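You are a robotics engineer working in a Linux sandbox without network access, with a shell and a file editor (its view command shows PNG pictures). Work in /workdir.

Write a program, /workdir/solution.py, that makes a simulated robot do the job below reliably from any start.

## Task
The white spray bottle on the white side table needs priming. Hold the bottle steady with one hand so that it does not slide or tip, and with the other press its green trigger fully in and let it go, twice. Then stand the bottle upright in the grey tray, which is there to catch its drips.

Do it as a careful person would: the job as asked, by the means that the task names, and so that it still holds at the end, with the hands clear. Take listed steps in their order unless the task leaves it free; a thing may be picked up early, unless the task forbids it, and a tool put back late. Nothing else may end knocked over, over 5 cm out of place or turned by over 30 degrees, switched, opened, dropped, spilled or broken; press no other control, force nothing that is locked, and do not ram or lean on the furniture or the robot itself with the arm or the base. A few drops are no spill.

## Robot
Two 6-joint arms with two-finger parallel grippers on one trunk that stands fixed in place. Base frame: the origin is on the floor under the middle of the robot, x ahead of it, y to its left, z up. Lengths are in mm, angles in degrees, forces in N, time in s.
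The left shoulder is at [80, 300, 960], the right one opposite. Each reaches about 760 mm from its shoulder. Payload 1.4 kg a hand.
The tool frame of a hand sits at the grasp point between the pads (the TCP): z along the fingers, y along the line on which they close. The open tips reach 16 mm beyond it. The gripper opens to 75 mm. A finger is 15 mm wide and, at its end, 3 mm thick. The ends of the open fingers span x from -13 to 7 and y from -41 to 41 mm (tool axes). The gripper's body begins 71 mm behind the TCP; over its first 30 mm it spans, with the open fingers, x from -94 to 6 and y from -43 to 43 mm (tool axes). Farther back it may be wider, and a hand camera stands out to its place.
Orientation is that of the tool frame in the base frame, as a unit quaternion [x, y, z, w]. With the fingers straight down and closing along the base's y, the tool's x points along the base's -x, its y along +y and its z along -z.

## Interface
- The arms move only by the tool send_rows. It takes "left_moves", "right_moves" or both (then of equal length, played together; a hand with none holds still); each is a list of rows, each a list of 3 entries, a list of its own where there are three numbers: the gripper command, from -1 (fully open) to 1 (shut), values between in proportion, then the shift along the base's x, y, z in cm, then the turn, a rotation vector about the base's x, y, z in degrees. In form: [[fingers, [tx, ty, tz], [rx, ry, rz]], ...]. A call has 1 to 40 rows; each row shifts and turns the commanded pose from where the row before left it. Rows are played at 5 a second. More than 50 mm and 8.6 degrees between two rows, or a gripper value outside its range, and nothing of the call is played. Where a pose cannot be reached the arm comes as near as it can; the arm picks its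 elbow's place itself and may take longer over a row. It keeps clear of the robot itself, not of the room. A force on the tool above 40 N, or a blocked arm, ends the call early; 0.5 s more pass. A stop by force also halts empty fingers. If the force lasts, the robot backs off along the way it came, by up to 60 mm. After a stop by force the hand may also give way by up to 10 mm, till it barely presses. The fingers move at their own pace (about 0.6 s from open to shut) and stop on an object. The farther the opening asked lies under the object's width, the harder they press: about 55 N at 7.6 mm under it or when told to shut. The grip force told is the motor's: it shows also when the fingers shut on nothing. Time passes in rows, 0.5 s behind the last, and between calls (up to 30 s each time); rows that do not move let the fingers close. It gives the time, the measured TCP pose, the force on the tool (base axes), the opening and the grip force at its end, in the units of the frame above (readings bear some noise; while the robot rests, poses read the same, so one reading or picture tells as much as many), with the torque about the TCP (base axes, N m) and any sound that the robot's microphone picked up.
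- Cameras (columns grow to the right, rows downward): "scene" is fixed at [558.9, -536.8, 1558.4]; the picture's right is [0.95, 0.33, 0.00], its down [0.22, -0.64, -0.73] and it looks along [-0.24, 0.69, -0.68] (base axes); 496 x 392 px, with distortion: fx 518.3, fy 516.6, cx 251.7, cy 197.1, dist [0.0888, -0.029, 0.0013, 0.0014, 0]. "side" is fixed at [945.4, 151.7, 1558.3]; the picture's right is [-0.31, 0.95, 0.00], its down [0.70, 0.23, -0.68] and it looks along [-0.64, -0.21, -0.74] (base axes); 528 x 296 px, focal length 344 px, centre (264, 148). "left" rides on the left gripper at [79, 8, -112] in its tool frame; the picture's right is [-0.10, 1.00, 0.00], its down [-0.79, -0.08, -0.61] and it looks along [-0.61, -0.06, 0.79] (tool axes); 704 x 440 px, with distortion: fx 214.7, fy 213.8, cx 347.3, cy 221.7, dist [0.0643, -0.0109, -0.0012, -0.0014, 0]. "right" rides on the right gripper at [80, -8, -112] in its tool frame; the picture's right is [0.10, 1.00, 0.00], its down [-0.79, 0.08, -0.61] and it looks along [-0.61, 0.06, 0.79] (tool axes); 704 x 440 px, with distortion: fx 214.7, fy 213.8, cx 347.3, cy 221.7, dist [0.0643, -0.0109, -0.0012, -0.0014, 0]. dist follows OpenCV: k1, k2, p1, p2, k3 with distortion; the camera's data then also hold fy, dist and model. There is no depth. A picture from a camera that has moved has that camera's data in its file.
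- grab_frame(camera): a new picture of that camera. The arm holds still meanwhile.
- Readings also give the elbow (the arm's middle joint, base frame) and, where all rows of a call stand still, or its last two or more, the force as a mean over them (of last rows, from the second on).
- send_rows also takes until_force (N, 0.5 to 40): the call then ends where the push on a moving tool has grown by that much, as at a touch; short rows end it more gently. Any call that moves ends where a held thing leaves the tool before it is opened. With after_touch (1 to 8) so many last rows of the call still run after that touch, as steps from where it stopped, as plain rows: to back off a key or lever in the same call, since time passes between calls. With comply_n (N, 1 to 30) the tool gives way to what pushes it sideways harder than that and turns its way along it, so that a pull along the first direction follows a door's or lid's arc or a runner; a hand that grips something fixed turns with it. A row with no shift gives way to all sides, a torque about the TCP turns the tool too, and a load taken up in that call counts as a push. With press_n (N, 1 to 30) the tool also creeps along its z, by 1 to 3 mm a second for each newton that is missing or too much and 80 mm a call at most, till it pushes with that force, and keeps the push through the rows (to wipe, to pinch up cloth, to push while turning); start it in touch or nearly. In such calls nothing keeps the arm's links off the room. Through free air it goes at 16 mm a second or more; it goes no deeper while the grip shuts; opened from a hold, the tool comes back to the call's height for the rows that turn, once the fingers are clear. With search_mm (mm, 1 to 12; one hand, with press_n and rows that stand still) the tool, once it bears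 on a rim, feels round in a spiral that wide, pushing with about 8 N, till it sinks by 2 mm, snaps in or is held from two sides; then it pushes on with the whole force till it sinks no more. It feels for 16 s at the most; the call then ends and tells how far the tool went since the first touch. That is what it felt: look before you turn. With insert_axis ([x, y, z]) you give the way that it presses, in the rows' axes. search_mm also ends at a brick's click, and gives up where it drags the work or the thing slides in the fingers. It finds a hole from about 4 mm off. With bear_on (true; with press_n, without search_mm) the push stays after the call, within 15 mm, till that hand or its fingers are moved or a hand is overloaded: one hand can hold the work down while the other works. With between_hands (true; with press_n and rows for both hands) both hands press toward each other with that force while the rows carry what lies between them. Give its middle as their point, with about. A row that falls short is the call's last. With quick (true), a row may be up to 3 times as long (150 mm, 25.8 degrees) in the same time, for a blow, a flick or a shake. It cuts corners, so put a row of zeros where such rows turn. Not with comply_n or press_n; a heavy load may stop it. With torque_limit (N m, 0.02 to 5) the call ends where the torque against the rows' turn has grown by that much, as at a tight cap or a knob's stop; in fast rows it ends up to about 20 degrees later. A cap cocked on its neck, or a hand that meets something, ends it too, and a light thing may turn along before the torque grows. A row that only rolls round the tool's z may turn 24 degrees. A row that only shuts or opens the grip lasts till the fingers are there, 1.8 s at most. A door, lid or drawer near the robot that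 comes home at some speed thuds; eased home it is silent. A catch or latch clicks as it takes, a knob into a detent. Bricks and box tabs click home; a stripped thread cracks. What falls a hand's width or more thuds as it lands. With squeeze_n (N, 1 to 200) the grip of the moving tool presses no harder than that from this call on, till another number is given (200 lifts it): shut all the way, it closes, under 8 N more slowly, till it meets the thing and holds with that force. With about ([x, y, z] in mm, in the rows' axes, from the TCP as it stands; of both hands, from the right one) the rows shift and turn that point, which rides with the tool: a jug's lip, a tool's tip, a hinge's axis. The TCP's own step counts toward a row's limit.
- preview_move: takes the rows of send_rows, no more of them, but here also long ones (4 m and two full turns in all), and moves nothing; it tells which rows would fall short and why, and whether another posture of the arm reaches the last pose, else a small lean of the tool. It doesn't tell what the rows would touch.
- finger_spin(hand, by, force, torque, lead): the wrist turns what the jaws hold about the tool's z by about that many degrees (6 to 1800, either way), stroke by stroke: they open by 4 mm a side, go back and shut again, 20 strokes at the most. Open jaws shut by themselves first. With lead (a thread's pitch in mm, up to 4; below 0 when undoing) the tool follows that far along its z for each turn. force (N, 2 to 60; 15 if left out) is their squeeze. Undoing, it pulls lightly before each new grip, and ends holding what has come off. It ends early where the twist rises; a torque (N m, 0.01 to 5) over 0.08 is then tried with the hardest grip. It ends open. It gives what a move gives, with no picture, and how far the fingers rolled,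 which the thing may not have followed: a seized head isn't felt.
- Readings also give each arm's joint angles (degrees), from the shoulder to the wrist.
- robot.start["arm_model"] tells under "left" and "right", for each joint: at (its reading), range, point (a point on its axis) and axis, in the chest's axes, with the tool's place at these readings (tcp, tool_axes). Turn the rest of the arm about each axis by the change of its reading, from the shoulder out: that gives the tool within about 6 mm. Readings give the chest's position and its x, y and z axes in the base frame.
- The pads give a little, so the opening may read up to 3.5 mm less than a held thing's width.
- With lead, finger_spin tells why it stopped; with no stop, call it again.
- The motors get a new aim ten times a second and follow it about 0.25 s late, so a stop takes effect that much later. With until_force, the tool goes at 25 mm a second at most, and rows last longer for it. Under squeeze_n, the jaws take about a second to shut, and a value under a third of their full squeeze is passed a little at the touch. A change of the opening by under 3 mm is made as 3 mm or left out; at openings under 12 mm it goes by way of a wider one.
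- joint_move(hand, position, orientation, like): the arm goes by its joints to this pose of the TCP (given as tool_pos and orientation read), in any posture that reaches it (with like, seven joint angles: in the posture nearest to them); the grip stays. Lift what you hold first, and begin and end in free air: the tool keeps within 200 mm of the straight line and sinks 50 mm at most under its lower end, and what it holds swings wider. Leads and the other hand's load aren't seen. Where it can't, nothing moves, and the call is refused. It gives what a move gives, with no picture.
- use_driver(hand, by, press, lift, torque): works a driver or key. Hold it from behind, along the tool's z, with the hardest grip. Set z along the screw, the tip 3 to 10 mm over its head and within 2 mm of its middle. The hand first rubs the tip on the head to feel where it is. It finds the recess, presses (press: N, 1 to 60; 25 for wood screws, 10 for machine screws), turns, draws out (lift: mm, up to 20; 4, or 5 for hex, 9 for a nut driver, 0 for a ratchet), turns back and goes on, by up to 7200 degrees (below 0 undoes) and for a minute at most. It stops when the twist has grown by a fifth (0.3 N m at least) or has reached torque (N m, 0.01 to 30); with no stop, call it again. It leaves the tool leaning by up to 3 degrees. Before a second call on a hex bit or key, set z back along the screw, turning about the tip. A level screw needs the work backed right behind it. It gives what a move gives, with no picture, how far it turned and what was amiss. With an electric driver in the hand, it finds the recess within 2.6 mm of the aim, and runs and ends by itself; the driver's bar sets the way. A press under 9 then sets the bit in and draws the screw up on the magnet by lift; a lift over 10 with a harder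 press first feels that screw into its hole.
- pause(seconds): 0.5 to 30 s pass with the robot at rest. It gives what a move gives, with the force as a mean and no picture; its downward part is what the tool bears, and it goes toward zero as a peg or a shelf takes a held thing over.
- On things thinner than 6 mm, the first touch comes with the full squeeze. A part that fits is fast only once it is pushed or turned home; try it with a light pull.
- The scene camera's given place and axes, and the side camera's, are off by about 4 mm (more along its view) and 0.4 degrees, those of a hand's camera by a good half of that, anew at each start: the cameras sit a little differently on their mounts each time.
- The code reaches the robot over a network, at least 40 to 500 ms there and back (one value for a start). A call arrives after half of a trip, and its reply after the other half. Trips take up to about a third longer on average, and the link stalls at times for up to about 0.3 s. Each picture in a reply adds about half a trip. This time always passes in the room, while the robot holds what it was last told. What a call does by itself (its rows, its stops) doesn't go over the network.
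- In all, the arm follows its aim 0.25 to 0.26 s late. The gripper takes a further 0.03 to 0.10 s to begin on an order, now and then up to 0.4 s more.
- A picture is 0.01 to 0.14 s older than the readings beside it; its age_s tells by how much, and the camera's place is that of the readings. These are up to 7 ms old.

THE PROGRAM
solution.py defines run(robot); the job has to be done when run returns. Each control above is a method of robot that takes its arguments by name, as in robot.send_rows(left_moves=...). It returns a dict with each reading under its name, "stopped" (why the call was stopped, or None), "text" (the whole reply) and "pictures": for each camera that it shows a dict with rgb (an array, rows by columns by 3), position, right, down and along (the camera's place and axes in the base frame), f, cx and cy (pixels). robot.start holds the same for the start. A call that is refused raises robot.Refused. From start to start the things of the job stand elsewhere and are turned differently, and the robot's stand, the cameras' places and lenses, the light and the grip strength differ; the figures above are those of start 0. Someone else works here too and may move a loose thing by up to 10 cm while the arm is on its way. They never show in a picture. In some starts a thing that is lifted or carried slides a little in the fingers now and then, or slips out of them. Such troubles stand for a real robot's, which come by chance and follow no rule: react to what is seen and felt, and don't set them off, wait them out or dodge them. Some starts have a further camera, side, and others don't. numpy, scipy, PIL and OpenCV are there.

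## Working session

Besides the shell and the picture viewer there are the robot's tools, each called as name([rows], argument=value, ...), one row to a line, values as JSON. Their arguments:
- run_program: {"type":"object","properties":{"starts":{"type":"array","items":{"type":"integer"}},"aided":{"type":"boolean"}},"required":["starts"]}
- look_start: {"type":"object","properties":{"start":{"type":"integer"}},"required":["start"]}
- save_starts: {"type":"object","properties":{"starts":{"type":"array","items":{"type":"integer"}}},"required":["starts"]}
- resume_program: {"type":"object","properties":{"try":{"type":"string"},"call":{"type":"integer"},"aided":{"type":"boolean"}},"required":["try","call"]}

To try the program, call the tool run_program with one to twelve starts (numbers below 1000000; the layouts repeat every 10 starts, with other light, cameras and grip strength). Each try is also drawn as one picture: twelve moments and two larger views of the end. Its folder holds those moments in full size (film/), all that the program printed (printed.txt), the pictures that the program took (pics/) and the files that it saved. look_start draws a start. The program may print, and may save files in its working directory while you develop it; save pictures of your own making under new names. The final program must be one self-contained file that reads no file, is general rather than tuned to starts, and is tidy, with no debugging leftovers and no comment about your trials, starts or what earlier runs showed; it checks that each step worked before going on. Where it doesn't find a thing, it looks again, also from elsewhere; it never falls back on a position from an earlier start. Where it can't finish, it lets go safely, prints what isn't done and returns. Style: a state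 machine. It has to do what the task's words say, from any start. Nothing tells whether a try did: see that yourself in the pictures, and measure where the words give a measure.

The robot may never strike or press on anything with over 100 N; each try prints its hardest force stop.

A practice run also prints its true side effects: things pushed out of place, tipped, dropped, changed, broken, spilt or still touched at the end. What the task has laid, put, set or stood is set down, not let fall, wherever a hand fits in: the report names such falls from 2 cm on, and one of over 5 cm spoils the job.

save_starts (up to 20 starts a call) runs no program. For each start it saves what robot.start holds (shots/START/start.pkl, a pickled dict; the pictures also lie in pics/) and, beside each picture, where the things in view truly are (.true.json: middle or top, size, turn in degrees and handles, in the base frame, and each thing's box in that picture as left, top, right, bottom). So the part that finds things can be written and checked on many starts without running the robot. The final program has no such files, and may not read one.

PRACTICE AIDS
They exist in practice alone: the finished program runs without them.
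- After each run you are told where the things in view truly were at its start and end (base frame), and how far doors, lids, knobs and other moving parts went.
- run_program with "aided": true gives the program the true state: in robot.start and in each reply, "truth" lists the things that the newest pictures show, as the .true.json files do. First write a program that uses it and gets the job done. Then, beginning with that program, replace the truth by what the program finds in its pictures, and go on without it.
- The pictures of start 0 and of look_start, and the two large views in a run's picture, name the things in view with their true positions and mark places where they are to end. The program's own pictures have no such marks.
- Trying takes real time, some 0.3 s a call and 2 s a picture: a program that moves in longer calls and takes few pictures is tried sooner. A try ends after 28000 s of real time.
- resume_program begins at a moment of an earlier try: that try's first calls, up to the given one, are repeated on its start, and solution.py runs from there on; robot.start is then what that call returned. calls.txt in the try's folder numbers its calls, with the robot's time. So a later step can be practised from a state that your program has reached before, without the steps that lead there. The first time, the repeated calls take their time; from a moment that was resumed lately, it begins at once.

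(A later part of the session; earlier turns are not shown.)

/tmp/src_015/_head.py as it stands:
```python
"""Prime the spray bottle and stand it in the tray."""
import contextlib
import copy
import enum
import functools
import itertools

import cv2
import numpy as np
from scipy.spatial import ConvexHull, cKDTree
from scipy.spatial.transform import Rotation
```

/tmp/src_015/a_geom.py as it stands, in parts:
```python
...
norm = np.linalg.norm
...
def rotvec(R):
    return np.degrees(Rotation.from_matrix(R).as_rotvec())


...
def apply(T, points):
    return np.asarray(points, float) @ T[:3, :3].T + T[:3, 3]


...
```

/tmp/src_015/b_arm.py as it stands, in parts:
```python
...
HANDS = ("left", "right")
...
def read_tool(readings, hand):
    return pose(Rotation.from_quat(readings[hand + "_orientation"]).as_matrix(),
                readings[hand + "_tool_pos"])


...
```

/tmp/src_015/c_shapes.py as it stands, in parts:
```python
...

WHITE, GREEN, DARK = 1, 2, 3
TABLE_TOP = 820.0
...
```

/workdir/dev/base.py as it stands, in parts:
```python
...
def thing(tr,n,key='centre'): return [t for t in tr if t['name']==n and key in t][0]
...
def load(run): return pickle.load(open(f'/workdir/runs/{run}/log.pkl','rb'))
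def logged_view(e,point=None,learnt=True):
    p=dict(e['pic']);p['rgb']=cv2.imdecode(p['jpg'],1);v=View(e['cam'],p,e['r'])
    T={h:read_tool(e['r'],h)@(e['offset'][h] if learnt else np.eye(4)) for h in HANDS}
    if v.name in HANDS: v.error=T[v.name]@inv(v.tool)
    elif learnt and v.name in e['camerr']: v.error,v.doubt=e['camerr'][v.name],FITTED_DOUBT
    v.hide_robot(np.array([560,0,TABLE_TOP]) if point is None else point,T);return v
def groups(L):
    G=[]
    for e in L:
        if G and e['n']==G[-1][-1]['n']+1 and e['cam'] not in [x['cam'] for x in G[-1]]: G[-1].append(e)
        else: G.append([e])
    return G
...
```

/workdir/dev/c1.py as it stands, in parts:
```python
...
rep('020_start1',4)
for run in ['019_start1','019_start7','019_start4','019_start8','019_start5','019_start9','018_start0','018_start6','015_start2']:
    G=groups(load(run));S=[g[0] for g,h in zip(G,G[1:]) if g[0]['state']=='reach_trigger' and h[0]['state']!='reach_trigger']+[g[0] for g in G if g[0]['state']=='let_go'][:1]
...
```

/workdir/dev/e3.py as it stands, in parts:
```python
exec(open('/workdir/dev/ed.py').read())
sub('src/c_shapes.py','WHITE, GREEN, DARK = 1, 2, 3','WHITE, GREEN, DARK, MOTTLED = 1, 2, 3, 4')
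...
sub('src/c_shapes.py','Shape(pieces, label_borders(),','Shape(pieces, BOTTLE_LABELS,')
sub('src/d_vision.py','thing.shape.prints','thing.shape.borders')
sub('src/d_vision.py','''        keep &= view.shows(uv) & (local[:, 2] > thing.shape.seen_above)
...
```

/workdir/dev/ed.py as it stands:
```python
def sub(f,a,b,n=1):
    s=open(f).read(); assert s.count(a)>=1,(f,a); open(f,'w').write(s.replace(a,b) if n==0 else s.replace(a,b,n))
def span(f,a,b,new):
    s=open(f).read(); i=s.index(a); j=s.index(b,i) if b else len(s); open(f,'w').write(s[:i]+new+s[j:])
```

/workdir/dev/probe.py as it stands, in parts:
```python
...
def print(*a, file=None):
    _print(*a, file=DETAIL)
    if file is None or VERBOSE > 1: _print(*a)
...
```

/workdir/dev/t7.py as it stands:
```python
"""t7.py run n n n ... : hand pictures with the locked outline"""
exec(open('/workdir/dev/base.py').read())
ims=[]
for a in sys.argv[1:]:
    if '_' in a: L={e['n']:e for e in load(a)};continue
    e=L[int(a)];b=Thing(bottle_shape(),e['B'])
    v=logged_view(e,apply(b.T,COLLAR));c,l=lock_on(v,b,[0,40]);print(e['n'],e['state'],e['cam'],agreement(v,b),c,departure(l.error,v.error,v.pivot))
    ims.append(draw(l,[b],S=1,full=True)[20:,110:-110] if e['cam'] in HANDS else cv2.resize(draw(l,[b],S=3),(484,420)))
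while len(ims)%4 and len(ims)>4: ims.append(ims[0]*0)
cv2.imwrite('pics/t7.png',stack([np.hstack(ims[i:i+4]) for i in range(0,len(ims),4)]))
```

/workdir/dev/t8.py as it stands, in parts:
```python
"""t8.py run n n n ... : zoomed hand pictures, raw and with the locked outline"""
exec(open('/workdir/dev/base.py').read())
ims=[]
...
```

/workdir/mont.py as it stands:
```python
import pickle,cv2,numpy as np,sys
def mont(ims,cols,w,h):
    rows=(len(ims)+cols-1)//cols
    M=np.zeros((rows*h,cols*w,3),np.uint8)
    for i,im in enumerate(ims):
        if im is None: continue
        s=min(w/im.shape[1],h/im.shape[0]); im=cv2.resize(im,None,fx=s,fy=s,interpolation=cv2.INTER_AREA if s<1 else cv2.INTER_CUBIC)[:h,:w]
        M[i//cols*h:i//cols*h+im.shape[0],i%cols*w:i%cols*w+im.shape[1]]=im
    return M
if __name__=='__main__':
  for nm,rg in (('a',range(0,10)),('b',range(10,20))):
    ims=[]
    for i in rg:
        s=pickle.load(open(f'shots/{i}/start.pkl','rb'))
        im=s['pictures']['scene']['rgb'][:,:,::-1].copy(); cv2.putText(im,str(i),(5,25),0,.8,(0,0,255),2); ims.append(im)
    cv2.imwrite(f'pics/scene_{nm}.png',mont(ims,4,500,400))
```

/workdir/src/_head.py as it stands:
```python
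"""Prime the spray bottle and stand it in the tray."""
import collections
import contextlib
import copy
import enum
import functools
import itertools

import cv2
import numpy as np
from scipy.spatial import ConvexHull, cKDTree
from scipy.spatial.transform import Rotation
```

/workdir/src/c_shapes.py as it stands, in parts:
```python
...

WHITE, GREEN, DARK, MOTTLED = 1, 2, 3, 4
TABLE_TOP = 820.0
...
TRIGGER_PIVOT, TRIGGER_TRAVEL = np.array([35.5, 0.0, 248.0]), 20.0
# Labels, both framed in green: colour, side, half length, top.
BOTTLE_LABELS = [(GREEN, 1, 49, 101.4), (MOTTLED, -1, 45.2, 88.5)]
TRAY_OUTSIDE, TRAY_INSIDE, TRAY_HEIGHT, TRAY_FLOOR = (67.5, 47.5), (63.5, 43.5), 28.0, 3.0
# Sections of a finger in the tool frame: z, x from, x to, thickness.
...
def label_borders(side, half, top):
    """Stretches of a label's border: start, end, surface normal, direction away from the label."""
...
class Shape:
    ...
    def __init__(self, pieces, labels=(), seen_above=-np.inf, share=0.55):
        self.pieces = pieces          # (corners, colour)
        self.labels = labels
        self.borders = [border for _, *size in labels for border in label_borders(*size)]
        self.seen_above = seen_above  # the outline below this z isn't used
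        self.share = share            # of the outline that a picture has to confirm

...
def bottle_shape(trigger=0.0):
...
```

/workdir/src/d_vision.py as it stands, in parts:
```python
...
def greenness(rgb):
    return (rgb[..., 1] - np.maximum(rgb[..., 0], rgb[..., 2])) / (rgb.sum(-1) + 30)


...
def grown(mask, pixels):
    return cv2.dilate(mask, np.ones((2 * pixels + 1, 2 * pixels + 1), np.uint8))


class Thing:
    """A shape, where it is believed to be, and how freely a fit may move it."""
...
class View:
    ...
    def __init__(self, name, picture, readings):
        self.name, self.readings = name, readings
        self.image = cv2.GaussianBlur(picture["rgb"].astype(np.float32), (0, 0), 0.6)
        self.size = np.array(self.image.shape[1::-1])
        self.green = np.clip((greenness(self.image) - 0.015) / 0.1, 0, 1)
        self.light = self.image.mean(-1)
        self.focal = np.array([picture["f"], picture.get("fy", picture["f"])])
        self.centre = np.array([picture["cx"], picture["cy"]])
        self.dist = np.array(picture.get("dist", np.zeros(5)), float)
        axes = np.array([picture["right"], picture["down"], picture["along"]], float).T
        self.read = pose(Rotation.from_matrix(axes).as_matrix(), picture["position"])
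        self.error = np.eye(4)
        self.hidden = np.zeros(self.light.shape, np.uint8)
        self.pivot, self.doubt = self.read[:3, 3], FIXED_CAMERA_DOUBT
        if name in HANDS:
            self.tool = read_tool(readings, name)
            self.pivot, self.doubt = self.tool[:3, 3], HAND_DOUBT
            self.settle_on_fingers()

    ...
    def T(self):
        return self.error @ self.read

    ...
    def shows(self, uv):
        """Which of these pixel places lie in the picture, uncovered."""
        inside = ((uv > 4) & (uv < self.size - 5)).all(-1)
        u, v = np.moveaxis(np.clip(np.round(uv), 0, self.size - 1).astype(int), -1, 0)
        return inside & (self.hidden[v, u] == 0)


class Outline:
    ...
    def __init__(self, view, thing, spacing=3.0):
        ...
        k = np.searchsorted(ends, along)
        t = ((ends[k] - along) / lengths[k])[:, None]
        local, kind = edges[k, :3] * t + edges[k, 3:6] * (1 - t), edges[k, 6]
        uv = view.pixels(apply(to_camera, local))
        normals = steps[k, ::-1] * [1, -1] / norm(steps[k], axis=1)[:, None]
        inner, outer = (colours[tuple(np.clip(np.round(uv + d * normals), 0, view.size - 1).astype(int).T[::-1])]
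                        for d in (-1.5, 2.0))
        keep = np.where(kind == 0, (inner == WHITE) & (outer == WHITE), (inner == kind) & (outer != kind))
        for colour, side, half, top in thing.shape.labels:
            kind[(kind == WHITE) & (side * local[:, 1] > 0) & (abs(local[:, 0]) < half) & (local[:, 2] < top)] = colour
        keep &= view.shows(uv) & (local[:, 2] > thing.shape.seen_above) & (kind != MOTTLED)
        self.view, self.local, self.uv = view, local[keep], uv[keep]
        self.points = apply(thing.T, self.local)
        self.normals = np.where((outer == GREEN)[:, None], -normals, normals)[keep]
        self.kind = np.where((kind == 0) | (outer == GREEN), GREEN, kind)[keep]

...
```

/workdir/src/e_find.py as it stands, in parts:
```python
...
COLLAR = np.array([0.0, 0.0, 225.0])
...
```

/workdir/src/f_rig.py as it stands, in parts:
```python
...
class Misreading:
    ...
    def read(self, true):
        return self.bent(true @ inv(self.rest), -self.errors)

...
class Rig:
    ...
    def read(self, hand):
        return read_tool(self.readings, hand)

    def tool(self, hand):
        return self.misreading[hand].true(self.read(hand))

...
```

```bash
cd /workdir && cat > dev/q3.py <<'EOF'
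exec(open('/workdir/dev/base.py').read())
def feats(v):
    im=v.image;R,G,B=np.moveaxis(im,-1,0)
    return v.green
rows=[]
for run,n in (('019_start7',80),('019_start1',473),('019_start8',150),('019_start1',24),('018_start6',174),('019_start9',91)):
    L=[e for e in load(run) if e['cam'] in HANDS and e['n']>=n];e=L[0];b=Thing(bottle_shape(),e['B']);v=logged_view(e,apply(b.T,COLLAR))
    im=v.image;white=np.median(im[v.light>np.percentile(v.light,70)],0);print(run,e['n'],white,'black',np.percentile(im.reshape(-1,3),2,axis=0))
    w=im*white.mean()/white;R,G,B=np.moveaxis(w,-1,0)
    g2=np.clip(((G-np.maximum(R,B))/(w.sum(-1)+30)-0.015)/0.1,0,1)
    g3=np.clip((np.minimum(G-R,2*(G-B)+0.5*(G-R))/(G+R+16)-0.08)/0.25,0,1)
    cut=lambda a:a[::-1,::-1][60:380,230:470]
    rows.append(np.vstack([cut(np.clip(255*(im/255)**.6,0,255)[...,::-1].astype(np.uint8))]+[cv2.cvtColor((cut(g)*255).astype(np.uint8),cv2.COLOR_GRAY2BGR) for g in (v.green,g2,g3)]))
cv2.imwrite('pics/q3.png',np.hstack(rows))
EOF
python dev/q3.py
```

```text
019_start7 80 [144.  176.3 203. ] black [ 1.5  8.8 10.9]
019_start1 473 [165.1 185.7 203.5] black [ 1.2  9.2 12.1]
019_start8 150 [195.  220.4 248.1] black [ 3.1 13.4 17.6]
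019_start1 24 [142.7 165.1 185.3] black [ 1.7 10.4 13.5]
018_start6 184 [204.6 218.4 228.8] black [ 2.  12.8 17.7]
019_start9 106 [169.8 187.8 197.8] black [2.5 5.4 4. ]
```

View /workdir/pics/q3.png

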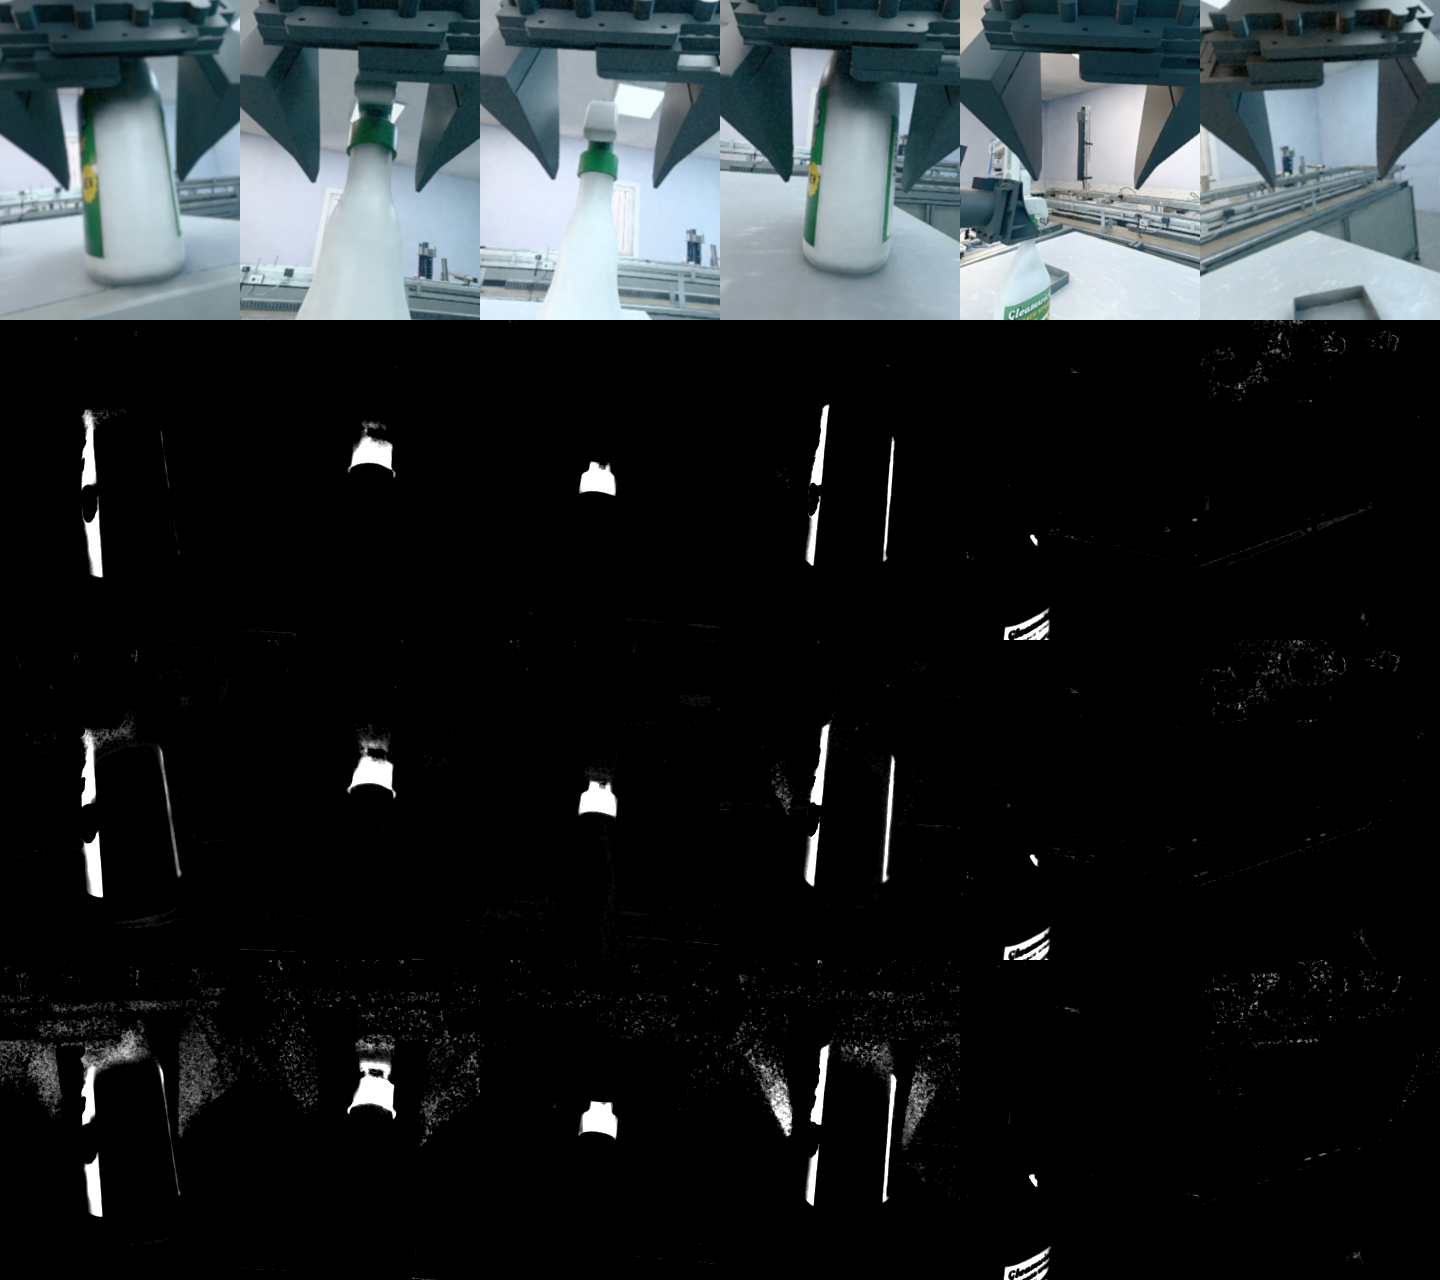

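```bash
cd /workdir && cat > dev/e4.py <<'EOF'
exec(open('/workdir/dev/ed.py').read())
sub('src/d_vision.py','''        self.size = np.array(self.image.shape[1::-1])
        self.green = np.clip((greenness(self.image) - 0.015) / 0.1, 0, 1)
        self.light = self.image.mean(-1)
''','''        self.size = np.array(self.image.shape[1::-1])
        self.light = self.image.mean(-1)
        white = np.median(self.image[self.light >= np.percentile(self.light, 70)], 0) + 1
        self.green = np.clip((greenness(self.image * (white.mean() / white)) - 0.015) / 0.1, 0, 1)
''')
EOF
python dev/e4.py; cat > dev/s1.sh <<'EOF'
cd /workdir; export OMP_NUM_THREADS=1 OPENBLAS_NUM_THREADS=1
(python dev/s1.py 019_start1 019_start4 019_start5 018_start0 > /tmp/a.txt &  python dev/s1.py 019_start7 019_start8 019_start9 018_start6 > /tmp/b.txt; wait); grep -h -A2 fails /tmp/a.txt /tmp/b.txt | tr -d '\n'; echo
EOF
time bash dev/s1.sh; sed -i 's/\[(GREEN, 1, 49, 101.4)/[(MOTTLED, 1, 49, 101.4)/' src/c_shapes.py;  bash dev/s1.sh; sed -i 's/\[(MOTTLED, 1, 49, 101.4)/[(WHITE, 1, 49, 101.4)/' src/c_shapes.py;  bash dev/s1.sh; sed -i 's/(MOTTLED, -1/(WHITE, -1/' src/c_shapes.py;  bash dev/s1.sh
```

```text
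fails 4 share pct [43.2 56.  68.2 77.4] jumps [[ 2.6  1. ] [ 8.6  2. ] [20.7  3.8]]--fails 1 share pct [49.6 56.7 63.2 72. ] jumps [[ 2.8  1. ] [ 5.5  2.2] [23.1  4.3]]
fails 3 share pct [43.2 63.5 74.4 82.1] jumps [[ 2.8  1. ] [ 8.5  2.1] [20.7  3.8]]--fails 0 share pct [55.3 63.  69.8 78.9] jumps [[ 2.8  1. ] [ 5.6  2.3] [14.9  4.3]]
fails 2 share pct [47.1 61.7 76.1 81.5] jumps [[ 2.7  0.9] [ 9.8  2. ] [22.8  4.2]]--fails 1 share pct [52.9 61.1 70.3 78.4] jumps [[ 2.5  1. ] [ 6.   1.9] [14.2  3.1]]
fails 3 share pct [50.4 55.9 74.3 80.6] jumps [[ 3.1  0.9] [ 9.   2. ] [22.8  3.9]]--fails 3 share pct [49.5 57.2 67.9 76.8] jumps [[ 2.9  0.8] [ 6.7  2.3] [21.6  3. ]]
real	1m15.114s
user	2m9.030s
sys	0m5.732s
```

```bash
cd /workdir && cat > dev/e5.py <<'EOF'
exec(open('/workdir/dev/ed.py').read())
sub('src/c_shapes.py','WHITE, GREEN, DARK, MOTTLED = 1, 2, 3, 4','WHITE, GREEN, DARK = 1, 2, 3')
span('src/c_shapes.py','# Labels, both','TRAY_OUTSIDE','''# Labels, both framed in green: side, half length, top.
BOTTLE_LABELS = [(1, 49, 101.4), (-1, 45.2, 88.5)]
''')
sub('src/c_shapes.py','for _, *size in labels for border in label_borders(*size)]','for label in labels for border in label_borders(*label)]')
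span('src/d_vision.py','        for colour, side, half, top in thing.shape.labels:','        self.view, self.local','''        keep &= view.shows(uv) & (local[:, 2] > thing.shape.seen_above)
        for side, half, top in thing.shape.labels:
            keep &= (kind != WHITE) | (side * local[:, 1] < 0) | (abs(local[:, 0]) > half) | (local[:, 2] > top)
''')
EOF
python dev/e5.py; bash dev/s1.sh; grep -h "!\| [12][0-9]\.[0-9]mm.*|.* [12][0-9]\.[0-9]mm\||.*|.* [12][0-9]\.[0-9]mm" /tmp/a.txt /tmp/b.txt; grep -A4 "^#408\|^#461" runs/019_start1/detail.txt | cut -c1-220
```

```text
fails 3 share pct [43.2 63.5 74.4 82.1] jumps [[ 2.8  1. ] [ 8.5  2.1] [20.7  3.8]]--fails 0 share pct [55.3 63.  69.8 78.9] jumps [[ 2.8  1. ] [ 5.6  2.3] [14.9  4.3]]
9/1 reac#88    | 0.88 20.7mm 15.6| 0.85 11.6mm 1.3| 0.85  4.7mm 0.8| 0.78  2.9mm 0.6
9/1 pick#406   | 0.87 24.4mm 2.8| 0.76 14.1mm 3.4| 0.64 15.9mm 2.4|!0.51  0.0mm 0.0
9/1 pick#431   | 0.78 24.4mm 2.4| 0.81  5.9mm 1.6| 0.77  6.5mm 0.8|!0.50  0.0mm 0.0
9/1 pick#459   | 0.87 22.6mm 3.0| 0.82 15.0mm 2.5| 0.71 12.8mm 1.4|!0.43  0.0mm 0.0
9/1 pick#512   | 0.78 23.3mm 2.9| 0.88 20.7mm 2.0
9/4 hold#10    | 0.87 17.6mm 1.3| 0.79  4.2mm 0.9| 0.77 10.5mm 1.7| 0.80  2.3mm 0.3
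9/8 pick#140   | 0.66 13.9mm 5.5| 0.71 14.9mm 2.6| 0.65  6.6mm 1.0
9/8 pick#190   | 0.58 14.6mm 4.1| 0.73 14.3mm 1.8| 0.72  4.0mm 1.0| 0.56  2.6mm 0.5
#408 772s   sight r dq [-1.3  0.3  0.8  1.7 -0.8 -3. ] [ 3.3 -5.6 20.5] B [ 408.3 -130.   819.9] -16 t0.0 | true [ 408.8 -129.4  820. ] -16 t0
#411 777s   sight r dq [-2.4 -0.3 -0.2  2.6 -3.4 -3.1] [-8.9 -3.2 19.5] B [ 408.  -130.1  819.8] -16 t0.0 | true [ 408.8 -129.4  820. ] -16 t0 | r [-13.9   3.4 -73.3] [0.2 3.2 1.2] w65.6 f0.3
#414 780s   sight r dq [-1.5  0.7  0.6  0.4 -1.2 -3.3] [ 2.9 -1.8 19.9] B [ 408.2 -130.2  819.9] -16 t0.0 | true [ 408.8 -129.4  820. ] -16 t0 | r [ 15.7   1.5 -41.7] [ 0.7 -3.  -0. ] w65.6 f0.0
PICK: the right hand doesn't see the bottle where it stood
#419 788s recover B [ 408.2 -130.2  819.9] -16 t0.0 | true [ 408.8 -129.4  820. ] -16 t0 | r [ 1.4 -0.4  0.5] [ 0.1  0.2 -0.2] w65.6 f0.1
--
#461 899s   sight r dq [-1.3  0.4  1.   2.3 -0.9 -2.4] [ 4.4 -5.2 18.2] B [ 406.6 -128.4  820. ] -16 t0.0 | true [ 408.8 -129.4  820. ] -16 t0
#466 906s   sight r dq [-2.3 -0.1 -0.1  2.6 -3.  -2.7] [-6.7 -2.6 17.8] B [ 406.4 -128.5  819.9] -16 t0.0 | true [ 408.8 -129.4  820. ] -16 t0 | r [-17.2   5.7 -72.2] [0.1 2.  0.8] w65.6 f0.0
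#471 911s   sight r dq [-1.5  0.7  0.5  1.3 -1.5 -2.3] [ 1.6 -0.3 16.2] B [ 406.5 -128.7  820. ] -16 t0.0 | true [ 408.8 -129.4  820. ] -16 t0 | r [ 11.8   3.9 -42.9] [ 0.5 -1.4  0.2] w65.6 f0.0
PICK: the right hand doesn't see the bottle where it stood
#474 917s recover B [ 406.5 -128.7  820. ] -16 t0.0 | true [ 408.8 -129.4  820. ] -16 t0 | r [-1.1  0.5  0.4] [ 0.2 -0.7 -0. ] w65.6 f0.0
```

```bash
cd /workdir && python dev/t7.py 019_start1 406 411 414 418 512 517 88 93
```

```text
406 pick right [ 3.5 75.5] [70.2 80.8] [ 18.7 -15.6   1.5  -2.7  -0.3  -0.1]
411 pick right [ 8.  93.5] [80.5 96.2] [ 4.5  2.3 15.8  2.   4.1 -0.6]
414 pick right [ 19.2 112.5] [ 63.2 104.5] [ -4.7   3.3 -15.9  -0.5  -2.2  -0.7]
418 pick right [ 14.2 117.8] [ 64.8 119.5] [-3.1  1.8 -5.3  0.  -1.1  1.5]
512 pick right [ 5.5 75.8] [64.2 82.5] [ 14.6 -16.1   0.6  -2.8   0.    1.1]
517 pick right [10.2 94.8] [87.2 97.5] [ 5.4  7.9 18.6  1.  -0.8 -2.5]
88 reach_trigger right [  5.8 164.5] [142.2 162.5] [-11.3  -7.6  17.3   8.5  12.8   0. ]
93 reach_trigger right [ 13.8 142.5] [124.5 144.8] [ 8.1 -3.3 -8.7 -0.3  0.2  1.7]
```

View /workdir/pics/t7.png

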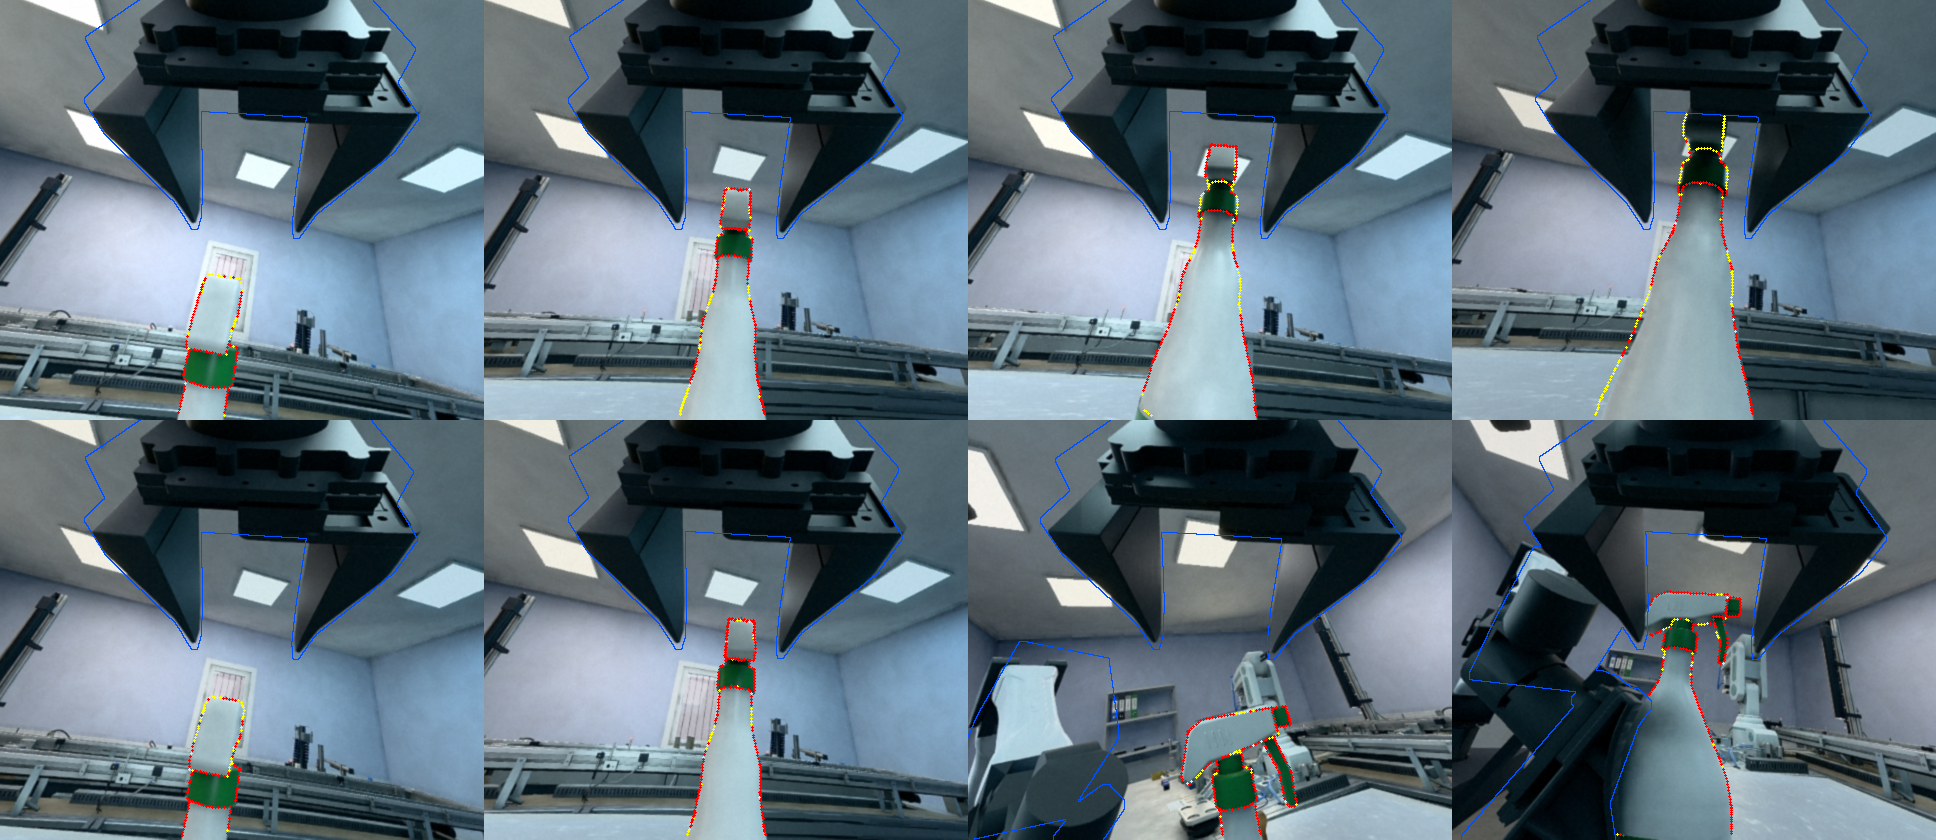

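```bash
cd /workdir && cat > dev/q4.py <<'EOF'
exec(open('/workdir/dev/base.py').read())
sift=cv2.SIFT_create(1500,contrastThreshold=0.02)
def feats(e):
    v=logged_view(e,np.array([900,0,900]));m=(1-grown(v.hidden,12)).astype(np.uint8)
    k,d=sift.detectAndCompute(v.light.astype(np.uint8),m);uv=np.array([x.pt for x in k])
    K=np.array([[v.focal[0],0,v.centre[0]],[0,v.focal[1],v.centre[1]],[0,0,1]]);r=np.c_[cv2.undistortPoints(uv[:,None],K,v.dist)[:,0],np.ones(len(uv))];r/=norm(r,axis=1)[:,None]
    up=(r@v.T[:3,:3].T)[:,2]>0.06
    return v,r[up],d[up]
out=[]
for run in sys.argv[1:]:
    G=groups(load(run));prev=None;line=''
    for g,nxt in zip(G,G[1:]):
        e=g[0];h=e['cam']
        if e['state'] not in('hold','reach_trigger','pick') or h not in HANDS: prev=None;continue
        cur=(*feats(e),read_tool(e['r'],h)@nxt[0]['offset'][h])
        if len(g)>1: print(line);line=f"{run[2:3]}/{run[9:]} {e['state'][:4]}#{e['n']}".ljust(15)
        elif prev:
            m=[a for a,b in cv2.BFMatcher().knnMatch(prev[2],cur[2],2) if a.distance<.75*b.distance]
            if len(m)>8:
                A=prev[1][[x.queryIdx for x in m]];B=cur[1][[x.trainIdx for x in m]]
                t=(cur[0].T[:3,3]-prev[0].T[:3,3])@prev[0].T[:3,:3];A=A*3500-t;A/=norm(A,axis=1)[:,None];w=np.ones(len(A))
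                for _ in range(12):
                    R=Rotation.align_vectors(A,B,w)[0].as_matrix();w=1/(1+(norm(A-B@R.T,axis=1)/0.006)**2)
                C=prev[0].tool[:3,:3].T@prev[0].read[:3,:3];true=C@R@C.T
                read=prev[0].tool[:3,:3].T@cur[0].tool[:3,:3];est=prev[3][:3,:3].T@cur[3][:3,:3]
                a,b=rotvec(read.T@true),rotvec(est.T@true);out.append([norm(a),norm(b)]);line+=f'| read {rotvec(read)} tr-rd {a} tr-est {b}'
        prev=cur
    print(line)
print(np.percentile(out,[50,80,90,100],axis=0))
EOF
python dev/q4.py 019_start1 019_start8 019_start4 019_start9 | sed 's/  */ /g; s/read \[[^]]*\] //g' | cut -c1-220
```

```text
9/1 hold#11 | tr-rd [ 0.8 1.3 -1.5] tr-est [ 1. 2.9 -1.4]| tr-rd [0.3 0.8 0.3] tr-est [0.5 0.5 0.1]| tr-rd [0.2 1.1 0.2] tr-est [ 1.6 1.2 -0. ]
9/1 reac#29 | tr-rd [ 0.1 12.2 2.6] tr-est [-0.7 13.4 2.9]| tr-rd [-2.6 2.7 2. ] tr-est [-2.1 2.5 2.1]
9/1 hold#66 | tr-rd [ 1.6 -0.4 -0.4] tr-est [ 1.9 1.2 -0.7]| tr-rd [ 0.1 -0. -0.1] tr-est [-0.1 -0. 0.3]| tr-rd [ 0.6 -0. 0.1] tr-est [ 0.2 -0.6 -0.3]
9/1 reac#88 | tr-rd [1.2 2.3 0.8] tr-est [1.9 1.2 1. ]| tr-rd [-0.7 1. -0.5] tr-est [-1.3 0.1 -0.5]| tr-rd [-0. 1.2 -0.3] tr-est [ 1. -0.4 1.2]
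9/1 hold#119 | tr-rd [ 0.9 0.2 -0.1] tr-est [ 1.4 1.9 -0.2]| tr-rd [ 0.2 0. -0.1] tr-est [-0.5 -0.1 -0.1]| tr-rd [0.6 0. 0.1] tr-est [ 2.4 -0.1 -2.5]
9/1 hold#143 | tr-rd [ 1.6 -0.5 -0.8] tr-est [ 1.4 0.7 -0.7]
9/1 hold#162 | tr-rd [ 1.5 -0.4 -0.9] tr-est [ 1. 2.1 -1.1]| tr-rd [ 0.3 -0. 0.2] tr-est [0.5 0.1 0.2]| tr-rd [ 0.6 -0.1 -0. ] tr-est [ 0.1 0.2 -0.3]
9/1 reac#177 | tr-rd [ 0.7 2.9 -1.1] tr-est [ 2.2 1.4 -0.4]| tr-rd [-0.4 1.2 -0.3] tr-est [-0.5 1.1 -0.3]| tr-rd [ 0.1 1.2 -0.6] tr-est [-0.4 2.7 -0.8]
9/1 hold#212 | tr-rd [ 1.2 0.1 -0.5] tr-est [ 0.9 2.5 -0.7]| tr-rd [ 0.5 -0.5 -0.1] tr-est [ 0.5 -0.3 -0.1]| tr-rd [ 0.5 -0.2 -0.1] tr-est [ 0.1 0.6 -0.2]
9/1 reac#229 | tr-rd [ 0.6 1.8 -0.1] tr-est [ 0.9 -2.7 0.4]| tr-rd [-0.6 1.6 -0.6] tr-est [-0.5 1.2 -0.6]| tr-rd [-0.3 1.2 -0.2] tr-est [-0.3 0.9 -0.3]
9/1 hold#264 | tr-rd [ 1.8 1.2 -2.4] tr-est [ 2.3 1.3 -2.1]| tr-rd [0.6 1.2 0.3] tr-est [0.6 2. 0. ]| tr-rd [0.3 1.2 0.2] tr-est [ 0.6 -1.4 -0. ]
9/1 reac#279 | tr-rd [-3.2 3.1 1.2] tr-est [-3.8 4. 1.4]| tr-rd [-2.4 3.2 3.2] tr-est [-2. 3.1 3.2]| tr-rd [-0.5 0.7 0.2] tr-est [-1.4 1.4 0. ]
9/1 hold#316 | tr-rd [ 2.7 0.4 -2.6] tr-est [ 2.9 0.7 -2.3]| tr-rd [0.2 0.6 0. ] tr-est [ 0.4 1.9 -0.5]| tr-rd [0.4 1. 0.4] tr-est [ 0.6 -1.8 0.4]
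9/1 reac#335 | tr-rd [-1.5 1.8 4.2] tr-est [-2. 1.8 4.5]| tr-rd [ 0.7 3.4 -0.8] tr-est [ 0.3 3.5 -1. ]
9/1 pick#381 | tr-rd [ 0.4 0.7 -1. ] tr-est [ 0.7 -1.3 -1.9]| tr-rd [0.4 0.8 0.1] tr-est [ 0.1 1.2 -0.2]| tr-rd [0.3 1.1 0.3] tr-est [ 2.6 1.9 -3.9]
9/1 pick#406 | tr-rd [ 0.2 -2.3 -2.2] tr-est [ 1.3 -4.7 -3. ]| tr-rd [ 0.3 1.8 -0.4] tr-est [-0.5 4.1 -0.7]| tr-rd [0.5 1.8 0.9] tr-est [ 2. 2.6 -2.3]
9/1 pick#431 | tr-rd [ 0.1 0.7 -0.9] tr-est [-0.1 -0.4 -2. ]| tr-rd [0.3 1.2 0.1] tr-est [-0. 0.5 -0.2]| tr-rd [0.3 1.3 0.4] tr-est [ 3.1 2.5 -4.9]
9/1 pick#459 | tr-rd [-0.5 -0.9 -0. ] tr-est [ 0.2 -2.7 -1. ]| tr-rd [ 0.1 1.8 -0.7] tr-est [-0.2 3.1 -1. ]| tr-rd [0.8 1.8 0.6] tr-est [ 2.5 2.6 -3.9]
9/1 pick#486 | tr-rd [ 0.8 0.2 -1.9] tr-est [ 1.3 -1.3 -2.8]| tr-rd [0.5 1. 0.3] tr-est [ 0.1 0.8 -0. ]| tr-rd [0.5 1.1 0.3] tr-est [ 3.3 2.4 -4.9]
9/1 pick#512 

9/8 hold#10 | tr-rd [0.9 0.7 0. ] tr-est [ 0.8 2.6 -0.2]| tr-rd [ 0.3 -0.2 -0.2] tr-est [-0.1 0. 0.2]| tr-rd [ 0.9 0.2 -0. ] tr-est [ 0.2 -0.4 -0.8]
9/8 reac#31 | tr-rd [ 0.8 -0.3 -0.1] tr-est [ 0. 1.3 -1.1]| tr-rd [-0.2 -0.4 0.2] tr-est [0.5 0.4 0.3]| tr-rd [-0.3 -0.3 0.1] tr-est [1.1 0.7 0.5]
9/8 pick#73 | tr-rd [ 1.5 -0.2 -0.5] tr-est [ 1.5 0.4 -0.3]| tr-rd [ 0.4 -0.2 -0.1] tr-est [ 0.5 -0.1 -0.1]| tr-rd [ 0.6 0. -0.4] tr-est [ 0.6 1.2 -0.2]
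9/8 pick#140 | tr-rd [ 2.7 0.3 -0.8] tr-est [ 2.6 -1.7 1.1]| tr-rd [ 2.2 0.9 -0.7] tr-est [-0.1 5.3 4.3]
9/8 pick#164 | tr-rd [ 1.7 1. -3. ] tr-est [ 0.8 1.1 -2.1]| tr-rd [ 1.6 -0. -0.3] tr-est [-1.6 -0.2 8.4]
9/8 pick#190 | tr-rd [ 2.8 0.4 -0.5] tr-est [2.4 2.9 0.5]| tr-rd [ 1.7 -0.2 -0.1] tr-est [ 0.9 0.9 -0.1]| tr-rd [ 1.4 -0.1 -0.4] tr-est [ 1.3 0.3 -0.2]
9/8 pick#357 | tr-rd [ 1.5 1.2 -1.5] tr-est [ 1.4 3.6 -0.6]| tr-rd [ 1. -0.1 -0.5] tr-est [-0.2 -0.3 0.1]| tr-rd [ 0.5 0.2 -0.2] tr-est [ 1.3 -0.7 -0.4]

9/4 hold#10 | tr-rd [ 1.4 0.4 -0.4] tr-est [ 1.3 1.7 -0.3]| tr-rd [ 0.4 -0.1 -0.3] tr-est [ 0.1 -0.2 0.1]| tr-rd [0.7 0.5 0. ] tr-est [ 0.4 -0.1 -0.2]
9/4 reac#27 | tr-rd [-1.1 1.8 0. ] tr-est [-1.7 1.2 -0.2]| tr-rd [-0.3 0.8 -0.3] tr-est [ 0.7 -0.4 0.4]| tr-rd [-0.2 1. -0.3] tr-est [1.2 0.9 0.4]
9/4 pick#69 | tr-rd [ 1.3 0.1 -0.6] tr-est [ 0.9 -0. -0.5]| tr-rd [-1.7 3.6 1.6] tr-est [-1.7 3.5 1.8]| tr-rd [ 0.3 0.3 -0.2] tr-est [ 0.6 -1.8 -0.5]

9/9 hold#10 | tr-rd [ 1.5 1.6 -0.7] tr-est [ 1.6 2.1 -0.8]| tr-rd [ 1. 0.6 -0.1] tr-est [ 0.9 -0.3 0.1]| tr-rd [ 0.7 0.6 -0.3] tr-est [ 0.6 1.1 -0.7]
9/9 reac#30 | tr-rd [0.4 0.6 0.1] tr-est [0.8 0.6 0. ]| tr-rd [0.1 0.2 0. ] tr-est [-0.5 -0.2 -0.1]| tr-rd [ 0.2 0.2 -0.2] tr-est [2.7 0.8 0.4]
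9/9 pick#79 | tr-rd [ 0.9 1. -0.4] tr-est [ 1.2 1.8 -0.4]| tr-rd [0.5 0.1 0. ] tr-est [ 0.7 -0. 0.1]| tr-rd [0.7 0.4 0. ] tr-est [ 0.2 0.8 -0.3]
[[ 1.3 2. ]
 [ 2.2 3.6]
 [ 3.3 5.1]
 [12.5 13.7]]
```

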